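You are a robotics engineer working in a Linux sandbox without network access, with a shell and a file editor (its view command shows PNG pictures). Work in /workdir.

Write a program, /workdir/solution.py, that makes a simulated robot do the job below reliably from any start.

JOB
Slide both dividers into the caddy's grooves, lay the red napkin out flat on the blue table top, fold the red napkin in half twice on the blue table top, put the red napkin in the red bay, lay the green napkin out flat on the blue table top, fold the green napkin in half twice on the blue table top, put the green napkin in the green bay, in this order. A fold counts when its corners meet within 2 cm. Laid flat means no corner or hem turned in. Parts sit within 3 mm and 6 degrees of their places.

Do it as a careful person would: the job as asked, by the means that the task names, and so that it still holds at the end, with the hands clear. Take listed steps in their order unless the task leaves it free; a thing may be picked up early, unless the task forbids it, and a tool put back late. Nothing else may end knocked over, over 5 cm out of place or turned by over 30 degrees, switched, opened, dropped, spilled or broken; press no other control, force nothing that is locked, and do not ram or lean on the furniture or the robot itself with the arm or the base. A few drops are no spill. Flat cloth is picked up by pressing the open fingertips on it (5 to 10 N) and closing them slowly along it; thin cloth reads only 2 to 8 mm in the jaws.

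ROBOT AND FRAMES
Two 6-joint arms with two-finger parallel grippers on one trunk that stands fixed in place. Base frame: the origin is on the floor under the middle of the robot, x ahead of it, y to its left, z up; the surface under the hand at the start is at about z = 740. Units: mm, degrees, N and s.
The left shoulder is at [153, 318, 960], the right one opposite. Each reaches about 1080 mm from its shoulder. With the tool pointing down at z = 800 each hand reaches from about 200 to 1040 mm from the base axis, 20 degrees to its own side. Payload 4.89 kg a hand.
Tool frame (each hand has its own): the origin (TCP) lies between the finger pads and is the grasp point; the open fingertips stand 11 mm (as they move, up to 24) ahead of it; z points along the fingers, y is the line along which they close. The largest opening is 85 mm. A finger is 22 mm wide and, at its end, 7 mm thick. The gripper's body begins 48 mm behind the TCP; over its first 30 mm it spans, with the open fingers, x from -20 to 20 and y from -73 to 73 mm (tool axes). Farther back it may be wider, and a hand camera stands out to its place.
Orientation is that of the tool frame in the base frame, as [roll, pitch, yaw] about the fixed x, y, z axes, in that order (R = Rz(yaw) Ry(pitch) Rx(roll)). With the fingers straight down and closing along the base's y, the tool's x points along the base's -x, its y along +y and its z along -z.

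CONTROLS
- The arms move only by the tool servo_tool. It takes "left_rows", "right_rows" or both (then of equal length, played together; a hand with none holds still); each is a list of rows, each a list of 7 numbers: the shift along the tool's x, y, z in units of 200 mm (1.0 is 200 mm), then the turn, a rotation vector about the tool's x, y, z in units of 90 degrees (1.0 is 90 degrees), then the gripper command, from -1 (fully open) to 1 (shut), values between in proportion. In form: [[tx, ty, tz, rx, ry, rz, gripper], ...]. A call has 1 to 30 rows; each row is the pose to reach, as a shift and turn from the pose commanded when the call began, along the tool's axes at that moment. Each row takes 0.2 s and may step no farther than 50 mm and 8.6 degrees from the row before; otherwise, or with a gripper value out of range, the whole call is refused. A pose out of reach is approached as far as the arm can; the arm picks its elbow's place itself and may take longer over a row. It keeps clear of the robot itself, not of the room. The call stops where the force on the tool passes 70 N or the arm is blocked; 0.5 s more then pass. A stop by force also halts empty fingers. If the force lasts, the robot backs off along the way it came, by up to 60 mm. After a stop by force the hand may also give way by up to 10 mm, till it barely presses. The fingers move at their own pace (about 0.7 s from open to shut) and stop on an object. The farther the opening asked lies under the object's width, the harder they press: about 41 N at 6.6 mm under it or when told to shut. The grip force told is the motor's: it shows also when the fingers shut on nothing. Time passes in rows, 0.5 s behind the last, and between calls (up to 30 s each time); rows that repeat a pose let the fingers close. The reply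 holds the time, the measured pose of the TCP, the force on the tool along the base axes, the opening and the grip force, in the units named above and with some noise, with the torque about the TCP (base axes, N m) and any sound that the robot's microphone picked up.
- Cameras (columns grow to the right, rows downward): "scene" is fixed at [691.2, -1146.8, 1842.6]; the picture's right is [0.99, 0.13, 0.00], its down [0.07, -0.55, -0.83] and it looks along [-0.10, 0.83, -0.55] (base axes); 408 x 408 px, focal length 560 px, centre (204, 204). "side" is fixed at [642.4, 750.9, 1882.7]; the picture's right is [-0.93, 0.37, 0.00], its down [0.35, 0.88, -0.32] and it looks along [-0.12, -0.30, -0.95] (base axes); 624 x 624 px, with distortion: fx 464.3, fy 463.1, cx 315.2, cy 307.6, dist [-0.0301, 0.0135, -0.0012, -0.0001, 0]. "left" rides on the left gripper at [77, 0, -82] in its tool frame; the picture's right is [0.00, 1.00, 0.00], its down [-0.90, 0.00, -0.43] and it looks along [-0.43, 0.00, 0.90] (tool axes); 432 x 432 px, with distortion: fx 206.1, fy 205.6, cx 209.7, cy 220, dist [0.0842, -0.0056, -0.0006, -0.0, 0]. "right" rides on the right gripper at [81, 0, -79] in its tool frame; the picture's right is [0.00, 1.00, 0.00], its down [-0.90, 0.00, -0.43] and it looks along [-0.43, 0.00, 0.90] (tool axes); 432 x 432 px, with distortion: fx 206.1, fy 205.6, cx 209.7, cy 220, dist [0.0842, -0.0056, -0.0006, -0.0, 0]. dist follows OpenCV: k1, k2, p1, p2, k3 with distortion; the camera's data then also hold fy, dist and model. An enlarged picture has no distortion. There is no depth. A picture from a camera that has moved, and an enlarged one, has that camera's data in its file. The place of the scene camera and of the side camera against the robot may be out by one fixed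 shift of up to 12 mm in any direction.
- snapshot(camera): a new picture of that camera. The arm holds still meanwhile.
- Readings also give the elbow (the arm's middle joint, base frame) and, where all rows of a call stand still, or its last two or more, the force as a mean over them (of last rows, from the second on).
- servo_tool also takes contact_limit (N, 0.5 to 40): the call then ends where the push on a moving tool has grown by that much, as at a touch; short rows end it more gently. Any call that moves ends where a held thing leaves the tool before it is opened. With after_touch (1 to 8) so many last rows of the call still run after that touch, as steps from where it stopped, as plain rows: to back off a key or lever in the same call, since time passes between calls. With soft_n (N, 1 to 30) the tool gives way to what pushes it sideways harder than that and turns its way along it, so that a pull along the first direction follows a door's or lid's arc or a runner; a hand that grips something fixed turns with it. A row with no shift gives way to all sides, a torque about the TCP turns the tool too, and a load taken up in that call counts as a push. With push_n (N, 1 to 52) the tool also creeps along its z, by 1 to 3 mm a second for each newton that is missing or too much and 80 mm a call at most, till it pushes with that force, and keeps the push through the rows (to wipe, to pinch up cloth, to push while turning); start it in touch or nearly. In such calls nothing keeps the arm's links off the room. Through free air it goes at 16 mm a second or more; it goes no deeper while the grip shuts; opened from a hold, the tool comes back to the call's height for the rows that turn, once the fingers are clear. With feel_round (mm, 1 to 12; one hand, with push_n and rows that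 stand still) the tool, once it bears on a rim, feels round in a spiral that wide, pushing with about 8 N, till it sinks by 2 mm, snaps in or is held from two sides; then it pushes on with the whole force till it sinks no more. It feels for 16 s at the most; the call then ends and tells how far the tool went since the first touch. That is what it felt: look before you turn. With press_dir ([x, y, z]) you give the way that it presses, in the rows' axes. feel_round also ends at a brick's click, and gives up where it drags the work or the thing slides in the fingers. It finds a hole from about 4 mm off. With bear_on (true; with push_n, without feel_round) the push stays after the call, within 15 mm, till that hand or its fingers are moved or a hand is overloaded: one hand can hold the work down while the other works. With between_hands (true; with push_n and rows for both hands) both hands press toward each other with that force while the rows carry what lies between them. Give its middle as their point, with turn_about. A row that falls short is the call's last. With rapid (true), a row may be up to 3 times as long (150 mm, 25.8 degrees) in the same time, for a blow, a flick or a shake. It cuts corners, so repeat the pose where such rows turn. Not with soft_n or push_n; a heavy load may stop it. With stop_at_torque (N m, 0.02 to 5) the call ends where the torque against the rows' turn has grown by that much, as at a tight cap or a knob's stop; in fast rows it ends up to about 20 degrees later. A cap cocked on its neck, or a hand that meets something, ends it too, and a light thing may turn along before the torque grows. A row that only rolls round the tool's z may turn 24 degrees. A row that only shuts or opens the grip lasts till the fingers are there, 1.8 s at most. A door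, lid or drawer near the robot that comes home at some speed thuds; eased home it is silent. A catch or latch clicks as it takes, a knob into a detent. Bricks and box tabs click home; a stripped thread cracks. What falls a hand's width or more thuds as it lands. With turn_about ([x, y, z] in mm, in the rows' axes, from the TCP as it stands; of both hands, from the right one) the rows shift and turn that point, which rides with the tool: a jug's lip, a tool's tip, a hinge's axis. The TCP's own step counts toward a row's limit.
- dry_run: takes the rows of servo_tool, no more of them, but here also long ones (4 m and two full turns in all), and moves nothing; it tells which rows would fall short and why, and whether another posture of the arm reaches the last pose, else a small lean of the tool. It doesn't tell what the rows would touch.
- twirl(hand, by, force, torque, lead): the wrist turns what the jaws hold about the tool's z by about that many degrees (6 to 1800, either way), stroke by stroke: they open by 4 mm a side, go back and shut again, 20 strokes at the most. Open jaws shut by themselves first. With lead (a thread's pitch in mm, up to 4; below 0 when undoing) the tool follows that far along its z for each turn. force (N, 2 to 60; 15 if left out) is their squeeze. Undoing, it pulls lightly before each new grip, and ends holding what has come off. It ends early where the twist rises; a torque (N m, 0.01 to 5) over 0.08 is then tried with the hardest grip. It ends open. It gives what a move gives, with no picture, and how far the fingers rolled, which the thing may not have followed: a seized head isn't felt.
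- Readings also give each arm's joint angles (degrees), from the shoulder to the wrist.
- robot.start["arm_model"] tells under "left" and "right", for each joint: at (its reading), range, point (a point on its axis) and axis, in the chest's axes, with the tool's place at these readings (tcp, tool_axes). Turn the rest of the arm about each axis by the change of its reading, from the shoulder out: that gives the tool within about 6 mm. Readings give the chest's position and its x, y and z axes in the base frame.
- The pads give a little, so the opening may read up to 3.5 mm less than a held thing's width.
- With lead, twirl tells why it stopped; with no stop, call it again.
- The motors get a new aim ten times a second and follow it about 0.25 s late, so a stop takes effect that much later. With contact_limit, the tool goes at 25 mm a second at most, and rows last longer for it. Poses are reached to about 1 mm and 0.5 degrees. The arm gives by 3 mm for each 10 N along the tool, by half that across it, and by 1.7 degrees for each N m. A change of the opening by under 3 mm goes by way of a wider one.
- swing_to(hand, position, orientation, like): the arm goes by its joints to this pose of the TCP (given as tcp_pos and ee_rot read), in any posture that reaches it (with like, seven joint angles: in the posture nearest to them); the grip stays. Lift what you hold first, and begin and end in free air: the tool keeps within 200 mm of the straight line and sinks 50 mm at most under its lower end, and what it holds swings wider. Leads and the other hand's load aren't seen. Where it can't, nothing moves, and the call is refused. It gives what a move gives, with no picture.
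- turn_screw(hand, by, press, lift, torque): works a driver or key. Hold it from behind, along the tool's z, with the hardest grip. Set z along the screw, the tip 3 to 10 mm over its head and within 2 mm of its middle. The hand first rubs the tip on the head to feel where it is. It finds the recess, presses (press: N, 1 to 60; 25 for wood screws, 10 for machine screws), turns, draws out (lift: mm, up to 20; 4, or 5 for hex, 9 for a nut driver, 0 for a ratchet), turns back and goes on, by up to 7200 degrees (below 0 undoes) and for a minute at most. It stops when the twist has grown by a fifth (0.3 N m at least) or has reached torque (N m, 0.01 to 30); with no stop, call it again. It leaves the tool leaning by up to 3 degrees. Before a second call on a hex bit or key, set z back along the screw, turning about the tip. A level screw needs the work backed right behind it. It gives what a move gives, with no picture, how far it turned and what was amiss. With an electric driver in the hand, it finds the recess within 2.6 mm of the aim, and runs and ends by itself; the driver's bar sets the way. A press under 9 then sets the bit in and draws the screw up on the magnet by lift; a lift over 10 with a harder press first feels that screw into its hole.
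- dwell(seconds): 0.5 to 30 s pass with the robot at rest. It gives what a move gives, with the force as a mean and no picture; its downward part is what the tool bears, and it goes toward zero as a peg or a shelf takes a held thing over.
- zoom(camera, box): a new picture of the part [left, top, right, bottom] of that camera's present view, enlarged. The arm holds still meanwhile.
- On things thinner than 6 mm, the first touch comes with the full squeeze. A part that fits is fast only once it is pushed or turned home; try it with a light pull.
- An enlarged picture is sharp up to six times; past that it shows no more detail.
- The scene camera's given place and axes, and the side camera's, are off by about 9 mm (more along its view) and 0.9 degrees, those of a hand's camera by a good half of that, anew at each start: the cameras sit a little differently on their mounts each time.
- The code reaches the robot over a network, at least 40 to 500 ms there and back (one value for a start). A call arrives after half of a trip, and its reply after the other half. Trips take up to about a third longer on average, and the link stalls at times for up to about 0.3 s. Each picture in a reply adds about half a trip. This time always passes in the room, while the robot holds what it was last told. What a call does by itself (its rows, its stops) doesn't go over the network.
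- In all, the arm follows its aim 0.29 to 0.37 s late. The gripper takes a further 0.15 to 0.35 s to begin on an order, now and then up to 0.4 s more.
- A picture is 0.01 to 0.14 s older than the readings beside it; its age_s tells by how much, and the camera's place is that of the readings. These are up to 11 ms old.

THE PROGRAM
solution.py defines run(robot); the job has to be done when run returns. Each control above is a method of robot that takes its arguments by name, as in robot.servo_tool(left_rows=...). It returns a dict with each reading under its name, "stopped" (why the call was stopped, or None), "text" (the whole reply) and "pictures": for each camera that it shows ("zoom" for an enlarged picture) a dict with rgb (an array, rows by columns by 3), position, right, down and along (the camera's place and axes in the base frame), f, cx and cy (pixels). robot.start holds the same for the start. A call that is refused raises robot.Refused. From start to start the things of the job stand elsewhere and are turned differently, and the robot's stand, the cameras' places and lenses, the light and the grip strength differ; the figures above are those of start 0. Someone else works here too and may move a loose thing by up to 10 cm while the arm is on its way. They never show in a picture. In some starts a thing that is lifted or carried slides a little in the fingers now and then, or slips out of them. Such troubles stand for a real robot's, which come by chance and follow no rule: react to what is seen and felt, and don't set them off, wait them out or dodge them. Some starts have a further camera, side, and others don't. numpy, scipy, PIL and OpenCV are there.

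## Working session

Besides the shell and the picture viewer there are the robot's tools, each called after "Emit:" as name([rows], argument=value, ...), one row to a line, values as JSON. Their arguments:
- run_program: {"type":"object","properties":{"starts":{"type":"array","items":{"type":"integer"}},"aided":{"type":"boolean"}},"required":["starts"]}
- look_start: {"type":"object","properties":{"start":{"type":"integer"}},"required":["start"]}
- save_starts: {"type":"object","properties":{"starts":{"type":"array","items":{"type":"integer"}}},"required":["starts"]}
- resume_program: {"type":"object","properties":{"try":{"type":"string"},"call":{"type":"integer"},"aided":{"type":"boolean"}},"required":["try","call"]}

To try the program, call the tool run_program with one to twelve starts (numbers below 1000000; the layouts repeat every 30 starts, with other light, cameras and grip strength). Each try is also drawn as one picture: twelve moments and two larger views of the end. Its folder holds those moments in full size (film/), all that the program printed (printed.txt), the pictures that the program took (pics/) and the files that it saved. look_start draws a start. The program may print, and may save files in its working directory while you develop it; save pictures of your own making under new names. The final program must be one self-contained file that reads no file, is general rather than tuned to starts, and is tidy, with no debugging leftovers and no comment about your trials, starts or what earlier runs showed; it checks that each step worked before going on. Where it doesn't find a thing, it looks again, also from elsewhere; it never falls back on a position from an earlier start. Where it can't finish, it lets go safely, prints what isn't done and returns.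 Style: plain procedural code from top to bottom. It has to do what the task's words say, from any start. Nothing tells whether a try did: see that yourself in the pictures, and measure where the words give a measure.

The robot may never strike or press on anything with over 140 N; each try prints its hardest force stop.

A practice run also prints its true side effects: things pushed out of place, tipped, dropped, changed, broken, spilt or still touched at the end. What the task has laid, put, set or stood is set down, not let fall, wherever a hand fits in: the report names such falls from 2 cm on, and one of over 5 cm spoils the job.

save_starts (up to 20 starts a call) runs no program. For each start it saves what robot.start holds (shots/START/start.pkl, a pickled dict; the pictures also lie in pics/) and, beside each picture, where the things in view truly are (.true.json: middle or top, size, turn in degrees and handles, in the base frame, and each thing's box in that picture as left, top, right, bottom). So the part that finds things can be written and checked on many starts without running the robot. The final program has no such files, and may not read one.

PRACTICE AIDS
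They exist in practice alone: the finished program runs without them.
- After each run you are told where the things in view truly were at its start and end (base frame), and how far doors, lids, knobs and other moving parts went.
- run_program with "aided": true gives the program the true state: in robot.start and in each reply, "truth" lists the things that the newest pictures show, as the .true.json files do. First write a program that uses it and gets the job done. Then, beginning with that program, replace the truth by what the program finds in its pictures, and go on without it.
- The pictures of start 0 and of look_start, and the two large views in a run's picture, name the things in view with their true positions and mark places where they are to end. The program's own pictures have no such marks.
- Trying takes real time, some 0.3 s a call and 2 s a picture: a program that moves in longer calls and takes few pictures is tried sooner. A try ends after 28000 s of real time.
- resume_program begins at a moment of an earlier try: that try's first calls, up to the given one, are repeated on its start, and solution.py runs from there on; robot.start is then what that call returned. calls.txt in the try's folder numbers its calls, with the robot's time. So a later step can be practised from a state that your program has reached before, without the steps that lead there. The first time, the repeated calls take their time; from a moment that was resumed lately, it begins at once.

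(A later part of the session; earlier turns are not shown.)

```bash
cd /workdir; python brief.py 065
```

```text
#120r 01_heap@202:.33 r211 hems[78. 58.] t0.58/0.34 g62/22/0 02_kite:.29 L341 [ 93. 121.] 03_tria:.48 sharp 04_laid:.99 r66 NEAR2/0.1/lean0 05_laid:.98 r74 FAR-1/1.2/lean0 06_laid:.74 r434 hems[129. 120.] t0.77/0.77 g16/52/45 07_kite:.37 L356 [0. 0.] 08_tria:.48 sharp 
     09_heap@549:.5 r318 hems[45. 36.] t0.68/0.74 g40/40/0 10_kite:.03 L195 [0. 0.] g40/40/0 11_kite:.08 L234 [0. 0.] g40/40/0 12_kite:.25 L338 [0. 0.] 13_tria:.43 sharp 14_laid:.83 r102 NEAR-16/0.1/lean0 STOP:slip 15_laid:1.0 r11 c5 c2 c9 19_side:.24 h6.2 S c15 21_side:.25 h3.0 I c11 23_side:.26 h5.0 S c9 c3 26_flat:.99 r56 NEAR0/0.7/lean0 STOP:force 27_laid:.97 r66 FAR-4/0.4/lean0 28_laid:1.01 r35 c0 c2 c3 c1 33_flat:1.01 r34 34_stri@1136:.53 <2,3> STOP:slip 35_alon:.48 a0 r3 [ 1. -4.] s2.3 36_pack:.27 <<15>> 37_edge:.25 a44 [-3. -0.] s4.0 38_bay:None <<19>> 39_bay:None <<18>> DONE 
#120g 40_heap@1287:.26 r159 hems[98. 80.] t0.18/0.36 41_draw:.32 g16/52/45
#121r 01_heap@193:.33 r218 hems[78. 60.] t0.58/0.32 g62/22/0 02_kite:.3 L347 [ 87. 137.] 03_tria:.57 sharp 04_laid:.97 r67 NEAR-92/5.6/lean4 05_laid:.92 r119 FAR-1/0.6/lean0 STOP:slip 06_laid:1.0 r78 NEAR1/2.2/lean0 07_laid:.91 r217 FAR8/0.3/lean0 08_laid:1.0 r35 c21 10_side:.24 h4.0 I c2 c1 c1 c5 15_flat:1.0 r16 16_stri@625:.53 <7,14> STOP:slip 17_alon:.48 a0 r5 [6. 0.] s2.3 18_pack:.27 <<12>> STOP:slip 19_edge:.26 a45 [ 3. -1.] s4.3 20_bay:None <<17>> 21_bay:None <<18>> DONE 
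#121g 22_heap@787:.26 r161 hems[98. 81.] t0.20/0.34 23_draw:.32 g16/52/45 STOP:slip PUT 
     24_heap@857:.39 r247 hems[ 62. 107.] t0.45/0.28 g16/52/45 25_kite:.3 L373 [ 31. 151.] 26_tria:.47 sharp 27_laid:1.01 r37 c1 c5 c1 c4 32_flat:1.01 r35 33_stri@1060:.53 <7,10> STOP:slip 34_alon:.48 a1 r0 [ 3. -2.] s2.4 35_pack:.27 <<13>> STOP:slip 36_edge:.25 a46 [3. 1.] s4.3 37_bay:None <<18>> 38_bay:None <<17>> DONE
#122r 01_heap@161:.33 r213 hems[75. 57.] t0.58/0.33 g62/22/0 02_kite:.27 L337 [ 94. 141.] 03_tria:.55 sharp 04_laid:1.05 r0 c4 c22 07_side:.25 h1.8 I c9 09_side:.25 h3.0 U1.6^8 c2 c1 c4 13_flat:1.06 r0 14_stri@412:.53 <1,2> STOP:slip 15_alon:.49 a0 r7 [7. 2.] s2.0 16_pack:.28 <<4>> 17_edge:.26 a42 [ 5. -1.] s3.2 18_bay:None <<9>> 19_bay:None <<9>> DONE 
#122g 20_heap@566:.27 r164 hems[98. 81.] t0.18/0.36 21_draw:.32 g16/52/45 22_kite:.23 L321 [37. 37.] 23_tria:.45 sharp 24_laid:.93 r191 NEAR-12/0.3/lean0 25_laid:.96 r100 FAR-3/0.7/lean0 26_laid:.96 r125 NEAR-6/0.3/lean0 27_laid:1.02 r0 c2 c1 c1 c1 32_flat:1.02 r0 33_stri@959:.53 <4,11> STOP:slip 34_alon:.48 a0 r3 [3. 3.] s2.5 35_pack:.27 <<10>> 36_edge:.26 a44 [ 4. -1.] s3.7 37_bay:None <<11>> 38_bay:None <<10>> DONE
#123r 01_heap@153:.33 r212 hems[75. 60.] t0.55/0.30 g62/22/0 02_kite:.25 L347 [105.  75.] 03_tria:.59 sharp STOP:slip 04_laid:1.03 r0 c1 c0 c2 c1 09_flat:1.03 r0 10_stri@332:.53 <2,5> STOP:slip 11_alon:.49 a0 r3 [ 6. -2.] s3.1 12_pack:.28 <<7>> 13_edge:.26 a43 [ 7. -2.] s4.0 14_bay:None <<15>> 15_bay:None <<12>> DONE 
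#123g 16_heap@486:.26 r160 hems[99. 81.] t0.21/0.34 17_draw:.32 g16/52/45 18_kite:.21 L313 [81. 25.] 19_tria:.49 blunt 20_laid:.77 r366 NEAR77/2.3/lean0 STOP:   STOP 631.3 stopped in row 9 (left hand): the arm was bloc STOP:reach rightthe arm would meet the ot STOP:reach rightthe arm would meet the ot PUT 21_laid:.76 r456 hems[205.  52.] t0.65/0.66 g58/18/-45 22_kite:.33 L321 [0. 0.] 23_tria:.6 sharp 24_laid:.99 r115 NEAR-3/0.6/lean0 STOP:slip 25_laid:1.01 r60 NEAR2/0.7/lean0 26_laid:1.02 r10 c5 c4 c9 30_side:.23 h2.0 I c4 c1 33_flat:1.01 r11 34_stri@991:.52 <8,15> 35_alon:.48 a0 r0 [2. 1.] s2.7 36_pack:.27 <<25>> STOP:slip 37_edge:.25 a43 [ 3. -4.] s4.3 38_bay:None <<24>> 39_bay:None <<24>> DONE
#124r 01_heap@148:.33 r214 hems[75. 59.] t0.58/0.34 g62/22/0 02_kite:.21 L331 [0. 0.] 03_tria:.43 blunt 
     04_heap@259:.42 r269 hems[60. 84.] t0.75/0.68 g62/22/0 05_kite:.16 L291 [83. 87.] 06_tria:.54 blunt 
     07_heap@369:.5 r274 hems[227.  69.] t0.62/0.59 g58/18/-45 08_kite:.22 L350 [104.  59.] 09_tria:.51 sharp 
     10_heap@475:.51 r298 hems[143. 221.] t0.73/0.74 g16/52/45 11_kite:.2 L325 [0. 0.] 12_tria:.4 sharp PUT 
     13_heap@579:.25 r152 hems[ 42. 101.] t0.44/0.14 g16/52/45 14_kite:.07 L249 [ 48. 117.] g16/52/45 15_kite:.1 L277 [0. 0.] g40/40/0 16_kite:.12 L263 [0. 0.] 17_tria:.43 sharp 
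     18_heap@792:.59 r375 NEAR72/1.7/lean6 STOP:reach leftthe arm would meet the oth STOP:reach leftthe arm would meet the oth 19_laid:.95 r82 FAR3/2.5/lean0 20_laid:1.0 r47 NEAR3/0.3/lean0 21_laid:1.02 r13 c3 c16 24_side:.28 h3.2 I c15 26_side:.27 h2.8 U2.2^8 c21 28_side:.3 h6.2 S c14 c3 c5 32_flat:1.02 r19 FAR-3/1.1/lean0 33_laid:1.04 r0 c2 c9 36_side:.27 h5.8 S c24 38_side:.29 h4.0 I c8 40_side:.3 h7.5 S c22 c0 c10 44_side:.23 h4.0 I c11
#125r 01_heap@145:.33 r219 hems[76. 60.] t0.60/0.36 g62/22/0 02_kite:.31 L347 [ 84. 140.] 03_tria:.56 sharp 04_laid:1.03 r29 NEAR-88/1.1/lean8 05_laid:1.02 r51 FAR-1/0.5/lean0 06_laid:1.04 r31 c0 c1 c5 c1 11_flat:1.04 r32 12_stri@414:.54 <5,7> STOP:slip 13_alon:.48 a1 r0 [ 2. -1.] s2.5 14_pack:.27 <<9>> 15_edge:.25 a44 [-1. -1.] s4.3 16_bay:None <<14>> 17_bay:None <<14>> DONE 
#125g 18_heap@556:.27 r163 hems[99. 81.] t0.19/0.34 19_draw:.32 g16/52/45 20_kite:.22 L331 [0. 0.] 21_tria:.36 sharp STOP:slip 
     22_heap@680:.46 r301 hems[54. 37.] t0.54/0.63 g62/22/0 23_kite:.06 L235 [0. 0.] g40/40/0 24_kite:.22 L336 [0. 0.] 25_tria:.44 sharp 
     26_heap@842:.5 r315 hems[235. 235.] t0.78/0.78 g16/52/45 27_kite:.35 L352 [ 78. 102.] 28_tria:.49 blunt STOP:slip PUT 
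     29_heap@959:.35 r174 hems[ 60. 141.] t0.79/0.62 g16/52/45 30_kite:.32 L353 [ 42. 137.] 31_tria:.34 blunt 32_laid:.95 r74 NEAR0/0.8/lean0 33_laid:.97 r56 FAR1/1.6/lean0 34_laid:1.04 r1 c2 c1 c3 c16 39_side:.28 h3.0 I c8 41_side:.28 h2.8 U2.0^8
#126r 01_heap@159:.33 r215 hems[75. 60.] t0.60/0.34 g62/22/0 02_kite:.31 L346 [ 84. 128.] 03_tria:.6 sharp 04_laid:1.02 r61 NEAR0/0.2/lean0 05_laid:1.02 r47 FAR0/0.3/lean0 06_laid:1.03 r27 c1 c2 c6 c0 11_flat:1.03 r27 12_stri@444:.53 <2,10> STOP:slip 13_alon:.49 a0 r6 [5. 3.] s2.3 14_pack:.28 <<6>> STOP:slip 15_edge:.27 a44 [ 5. -2.] s4.8 16_bay:None <<5>> 17_bay:None <<3>> DONE 
#126g 18_heap@598:.26 r161 hems[98. 83.] t0.21/0.31 19_draw:.32 g16/52/45 20_kite:.26 L362 [ 69. 123.] 21_tria:.33 sharp 22_laid:.87 r355 NEAR-2/0.1/lean0 23_laid:1.02 r10 c7 c5 c5 c1 28_flat:1.02 r10 29_stri@883:.52 <9,10> STOP:slip 30_alon:.47 a1 r0 [ 0. -1.] s2.0 31_pack:.27 <<23>> 32_edge:.25 a44 [ 1. -2.] s4.2 33_bay:None <<27>> 34_bay:None <<26>> DONE
#127r 01_heap@149:.33 r213 hems[75. 60.] t0.59/0.36 g62/22/0 02_kite:.3 L348 [ 78. 119.] 03_tria:.59 sharp 04_laid:1.05 r0 c2 c11 07_side:.24 h2.0 I c42 09_side:.3 h8.5 S cNone cNone c1 13_flat:.86 r279 NEAR88/0.9/lean4 STOP:force 14_laid:.99 r94 NEAR86/0.9/lean7 15_laid:.93 r96 FAR0/0.5/lean0 16_laid:1.04 r2 c0 c1 c4 c8 21_side:.25 h1.8 I c5 23_flat:1.04 r3 24_stri@555:.53 <1,10> 25_alon:.48 a-2 r0 [ 5. -2.] s2.8 26_pack:.27 <<11>> 27_edge:.26 a43 [ 5. -5.] s3.7 28_bay:None <<8>> 29_bay:None <<7>> DONE 
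#127g 30_heap@699:.26 r161 hems[98. 81.] t0.24/0.38 31_draw:.32 g16/52/45 32_kite:.29 L363 [76. 87.] 33_tria:.4 sharp 
     34_heap@830:.58 r189 hems[282.  42.] t0.43/0.72 g58/18/-45 35_kite:.23 L342 [81. 96.] 36_tria:.34 blunt 
     37_heap@944:.55 r250 hems[0. 0.] t0.21/0.22 g40/40/0 38_kite:.09 L210 [110.  92.] g58/18/-45 39_kite:.34 L332 [0. 0.] 40_tria:.5 sharp STOP:slip PUT 
     41_heap@1124:.44 r190 hems[ 60. 114.] t0.70/0.47 g16/52/45
#128r 01_heap@137:.33 r217 hems[78. 59.] t0.59/0.33 g62/22/0 02_kite:.33 L345 [140. 104.] 03_tria:.57 sharp 04_laid:1.02 r25 NEAR87/1.2/lean16 05_laid:1.02 r1 c4 c5 c22 09_side:.26 h2.2 I c10 11_side:.26 h5.5 S c19 13_side:.3 h1.8 U1.6^8 c9 c5 16_flat:1.03 r0 17_stri@424:.53 <4,6> STOP:slip 18_alon:.48 a1 r0 [ 4. -1.] s2.3 19_pack:.28 <<11>> STOP:slip 20_edge:.26 a44 [ 7. -4.] s4.1 21_bay:None <<10>> 22_bay:None <<10>> DONE 
#128g 23_heap@566:.26 r159 hems[98. 80.] t0.20/0.33 24_draw:.31 g16/52/45 25_kite:.26 L317 [75. 43.] 26_tria:.57 sharp 27_laid:.76 r203 NEAR-25/0.7/lean0 28_laid:.95 r85 FAR-5/0.5/lean0 29_laid:.99 r32 c2 c1 c6 c4 34_flat:.99 r31 35_stri@853:.51 <7,8> STOP:slip 36_alon:.47 a0 r5 [3. 0.] s2.5 37_pack:.27 <<16>> 38_edge:.25 a42 [ 2. -5.] s4.3 39_bay:None <<21>> 40_bay:None <<21>> DONE
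#129r 01_heap@155:.33 r211 hems[78. 59.] t0.55/0.30 g62/22/0 02_kite:.34 L345 [129. 129.] 03_tria:.55 sharp 04_laid:1.03 r27 NEAR-91/1.3/lean9 05_laid:1.02 r10 c3 c6 c1 c1 10_flat:1.02 r11 11_stri@373:.53 <2,10> STOP:slip 12_alon:.48 a0 r0 [ 2. -1.] s2.9 13_pack:.27 <<9>> 14_edge:.25 a43 [3. 0.] s4.1 15_bay:None <<16>> PUT fish1639 PUT fish260 PUT fish191 
     16_heap@609:.15 r85 hems[0. 0.] t0.40/0.29 g40/40/0 PUT 
     17_heap@656:.21 r130 hems[37. 54.] t0.25/0.56 g40/40/0 18_kite:.23 L313 [82. 51.] 19_tria:.38 PUT 
     20_heap@772:.61 r282 hems[ 55. 202.] t0.72/0.71 g16/52/45 21_kite:.18 L299 [0. 0.] 22_tria:.45 sharp 23_laid:.77 r150 NEAR-17/2.3/lean0 24_laid:.85 r117 hems[39. 84.] t0.66/0.70 g40/40/0 25_kite:.25 L338 [0. 0.] PUT 
     26_heap@1012:.23 r141 hems[0. 0.] t0.13/0.21 g40/40/0 27_kite:.26 L313 [0. 0.] 28_tria:.38 sharp 
     29_heap@1137:.51 r354 hems[93. 51.] t0.23/0.07
#130r 01_heap@176:.33 r215 hems[77. 58.] t0.57/0.31 g62/22/0 02_kite:.28 L333 [111. 128.] 03_tria:.58 sharp 04_laid:1.03 r2 c1 c14 07_side:.28 h0.2 I c6 c0 c3 11_flat:1.03 r1 12_stri@399:.53 <2,13> STOP:slip 13_alon:.48 a0 r0 [ 3. -1.] s2.2 14_pack:.27 <<11>> 15_edge:.26 a43 [ 3. -1.] s4.1 16_bay:None <<9>> 17_bay:None <<7>> DONE 
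#130g 18_heap@563:.26 r162 hems[99. 81.] t0.20/0.31 19_draw:.32 g16/52/45 STOP:slip PUT 
     20_heap@626:.31 r182 hems[0. 0.] t0.13/0.36 g40/40/0 21_kite:.09 L244 [78. 66.] g62/22/0 22_kite:.19 L284 [0. 0.] 23_tria:.38 sharp 24_laid:.71 r488 NEAR67/2.5/lean5 25_laid:1.0 r13 c24 27_side:.26 h4.8 STOP:slip I c4 c1 c12 31_side:.24 h1.5 I c8 33_side:.24 h0.5 U1.9^8 c3 c1 36_flat:1.02 r2 37_stri@1015:.53 <3,9> STOP:slip 38_alon:.47 a0 r0 [1. 1.] s2.9 39_pack:.27 <<11>> 40_edge:.25 a43 [1. 1.] s4.1 41_bay:None <<15>> 42_bay:None <<15>> DONE
#131r 01_heap@152:.33 r219 hems[78. 58.] t0.54/0.31 g62/22/0 02_kite:.29 L343 [ 96. 145.] 03_tria:.57 sharp 04_laid:1.03 r4 c2 c13 07_side:.27 h0.2 I c6 c3 c3 11_flat:1.03 r4 12_stri@356:.53 <1,17> STOP:slip 13_alon:.48 a0 r5 [2. 2.] s2.2 14_pack:.28 <<5>> 15_edge:.26 a43 [5. 0.] s3.7 16_bay:None <<7>> 17_bay:None <<7>> DONE 
#131g 18_heap@501:.26 r161 hems[100.  81.] t0.17/0.31 19_draw:.32 g16/52/45 20_kite:.23 L316 [52. 57.] 21_tria:.54 sharp 22_laid:.92 r140 NEAR-13/0.2/lean0 23_laid:1.01 r12 c3 c6 c3 c2 28_flat:1.01 r11 29_stri@746:.52 <5,9> STOP:slip 30_alon:.48 a0 r0 [4. 1.] s2.0 31_pack:.27 <<9>> 32_edge:.25 a44 [1. 1.] s4.0 33_bay:None <<11>> 34_bay:None <<11>> DONE
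```

```bash
cd /workdir && ls && wc -l src/*.py e.py && cat mk.sh && cat src/dev.py e.py
```

```text
brief.py
corners.py
dv.py
e.py
e034.py
e058.py
e061.py
e062.py
e064.py
e_fold.py
kin.py
last.py
last.sh
lib0.py
lib1.py
mk.sh
mock.py
mont.py
off.py
per0.py
pics
runs
seq.py
shots
solution.py
src
src_033
src_045
src_046
src_048
src_049
src_052
src_058
src_061
src_062
src_064
src_065
st.py
start0
t1.py
tab.py
v
views.py
  182 src/a_motion.py
   80 src/b_camera.py
  149 src/c_caddy.py
   60 src/d_table.py
   75 src/dev.py
  290 src/e_divider.py
  207 src/f_cloth.py
  146 src/g_handle.py
  326 src/h_napkin.py
  231 src/i_fold.py
   13 e.py
 1759 total
#!/bin/bash
cat src/[a-z]_*.py src/dev.py e.py > solution.py; python3 -m pyflakes solution.py 2>/dev/null; python3 -c "import ast;ast.parse(open('/workdir/solution.py').read())"
import time, pickle, os, re
T0 = time.time()
V = {}
_play = play
class Timeout(Exception): pass
def play(paths, **options):
    if world['reply']['clock'] > V.get('cap', 1e9) or time.time() - T0 > V.get('wall', 1e9): raise Timeout()
    r = _play(paths, **options)
    if r and 'as was asked' not in r:
        log('   STOP', round(world['reply']['clock'], 1), r, '|', ' | '.join(l for l in world['reply']['text'].split('\n') if 'reach' in l or 'stops so far' in l)[:300])
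    return r
_photo = photo
PICS = []
def photo(hand, points=None):
    p = _photo(hand, points)
    PICS.append(p); return p
def begin(robot):
    world['robot'] = robot; world['reply'] = robot.start
    if 'left_tcp_pos' not in world['reply']: world['reply'] = robot.dwell(seconds=0.5)
    for h in HANDS:
        take_stock(h)
        if aim[h][6] < 12: aim[h][6] = 0
        note_camera(h, robot.start['pictures'].get(h) or robot.snapshot(camera=h)['pictures'][h])
_log = open('log.txt', 'w')
def log(*a): print(*a, file=_log, flush=True)
np.set_printoptions(precision=1, suppress=True, linewidth=200, legacy='1.25')
def things(name): return [t for t in world['reply'].get('truth', []) if t['name'] == name]
def nap():
    t = things(V.get('colour', 'red') + ' napkin')
    return (np.array(t[0]['own_corners']).astype(int).tolist(), t[0]['lies_open'], t[0]['top_z']) if t else None
def trace(tag, *a):
    log(round(world['reply']['clock']), f'[{round(time.time()-T0)}]', tag, *[np.round(v, 2) if isinstance(v, (float, np.ndarray)) else v for v in a])
    if tag in ('divider', 'probe'): log('      truth', [(t['centre'], t['yaw'], t.get('tilt')) for t in things('divider')])
    if tag in ('carried', 'shut'): log('      ', nap())
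SHOWN = []
def show(tag, view):
    world['reply'] = world['robot'].dwell(seconds=0.5)
    SHOWN.append(tag); name = f'{len(SHOWN):02d}_{tag}'
    pickle.dump(dict(picture=PICS[-1], colour=V.get('colour'), truth=nap(), world={k: v for k, v in world.items() if k not in ('robot', 'reply', 'empty caddy')}, box=view and (view['origin'], view['places'][-1, -1]), aim=dict(aim)), open(name + '.pkl', 'wb'))
    trace('VIEW ' + name, view and round(view['area'], 2), view and [(c['tip'].round().tolist(), round(c['inward']), round(c['score'], 2)) for c in find_corners(view)]); log('      ', nap())
def restore(path):
    d = pickle.load(open('/workdir/runs/' + path, 'rb')); world.update(d['world']); V['colour'] = d['colour']; return d
def run_number(): return int(re.findall(r'start(\d+)', os.getcwd())[-1])
def peek(tag, centre, size=110, hand='left'):
    show(tag, look(hand, V['colour'], centre, size, aim[hand][3])); print(tag, nap())
def spread_of():
    t = nap()
    if not t: return None
    c = np.array(t[0], float); d = norm(c[:, None] - c[None])
    return np.sort(d[np.triu_indices(4, 1)]).round().tolist(), t[1], t[2]
def state(tag): log('STATE', round(world['reply']['clock']), tag, *((nap()[0], spread_of()[0][-1], nap()[2]) if nap() else ()), [reading(h, 'gripper_width') for h in HANDS if aim[h][6] < 5])
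SNAPS = []
def snap(tag, hands=HANDS):
    for h in hands:
        p = _photo(h, [aim[h][:3] + vec(i, j, k) for i in (-35, 35) for j in (-35, 35) for k in (-5, 45)])
        SNAPS.append(tag); cv2.imwrite(f'snap{len(SNAPS):02d}_{tag}_{h[0]}.png', p['rgb'][..., ::-1])
def dump(colour):
    put_down(); view = find_napkin(colour)
    if view and pinch({'left': spot(view['middle'], 0)}, 60):
        go('left', to(z=1090), to(bay_middle(world['caddy'], colour)[:2]), to(z=790), to(opening=30), to(), to(z=950))
def scene(tag, cams=('scene', 'side'), size=150, at=None):
    t = nap()
    if not t and at is None: return
    c = vec(at) if at is not None else (np.array(t[0], float).mean(0) + aim['left'][:3]) / 2
    for cam in cams:
        if cam not in world.setdefault('fixed', {}):
            try: world['fixed'][cam] = camera_data(world['robot'].snapshot(camera=cam)['pictures'][cam])
            except Exception: world['fixed'][cam] = None
        p = world['fixed'][cam]
        if p is None: continue
        u = project(p, c); half = size * p['f'] / norm(c - p['position']); u = np.clip(u, half, len(p['rgb']) - half)
        shot = world['robot'].zoom(camera=cam, box=[int(v) for v in vec(u - half, u + half)])['pictures']['zoom']
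        im = np.ascontiguousarray(shot['rgb'][..., ::-1])
        for i, q in enumerate(t[0] if t else ()): cv2.putText(im, str(i), tuple(int(k) for k in project(camera_data(shot), vec(q)) + (4, 4)), 0, 0.5, (255, 255, 0), 1)
        SNAPS.append(tag); cv2.imwrite(f'snap{len(SNAPS):02d}_{tag}_{cam}.png', im)
def run(robot):
    begin(robot); n = run_number(); V['wall'] = 3600
    ok = find_bearings(); trace('bearings', ok, world['caddy'], world['table'].tolist())
    try:
        home = []
        for c in SIDE:
            ok = fit_divider(c, home); trace('fitted', c, ok); home += [c] * ok
        V['force'] = (90, -90, 0, 0)[n % 4]
        for c in SIDE:
            V['colour'] = c; log('VARIANT', V)
            ok = fold_and_stow(c); trace('note', 'DONE' if ok else 'FAILED')
        park('left')
    except Timeout: print('cap')
```

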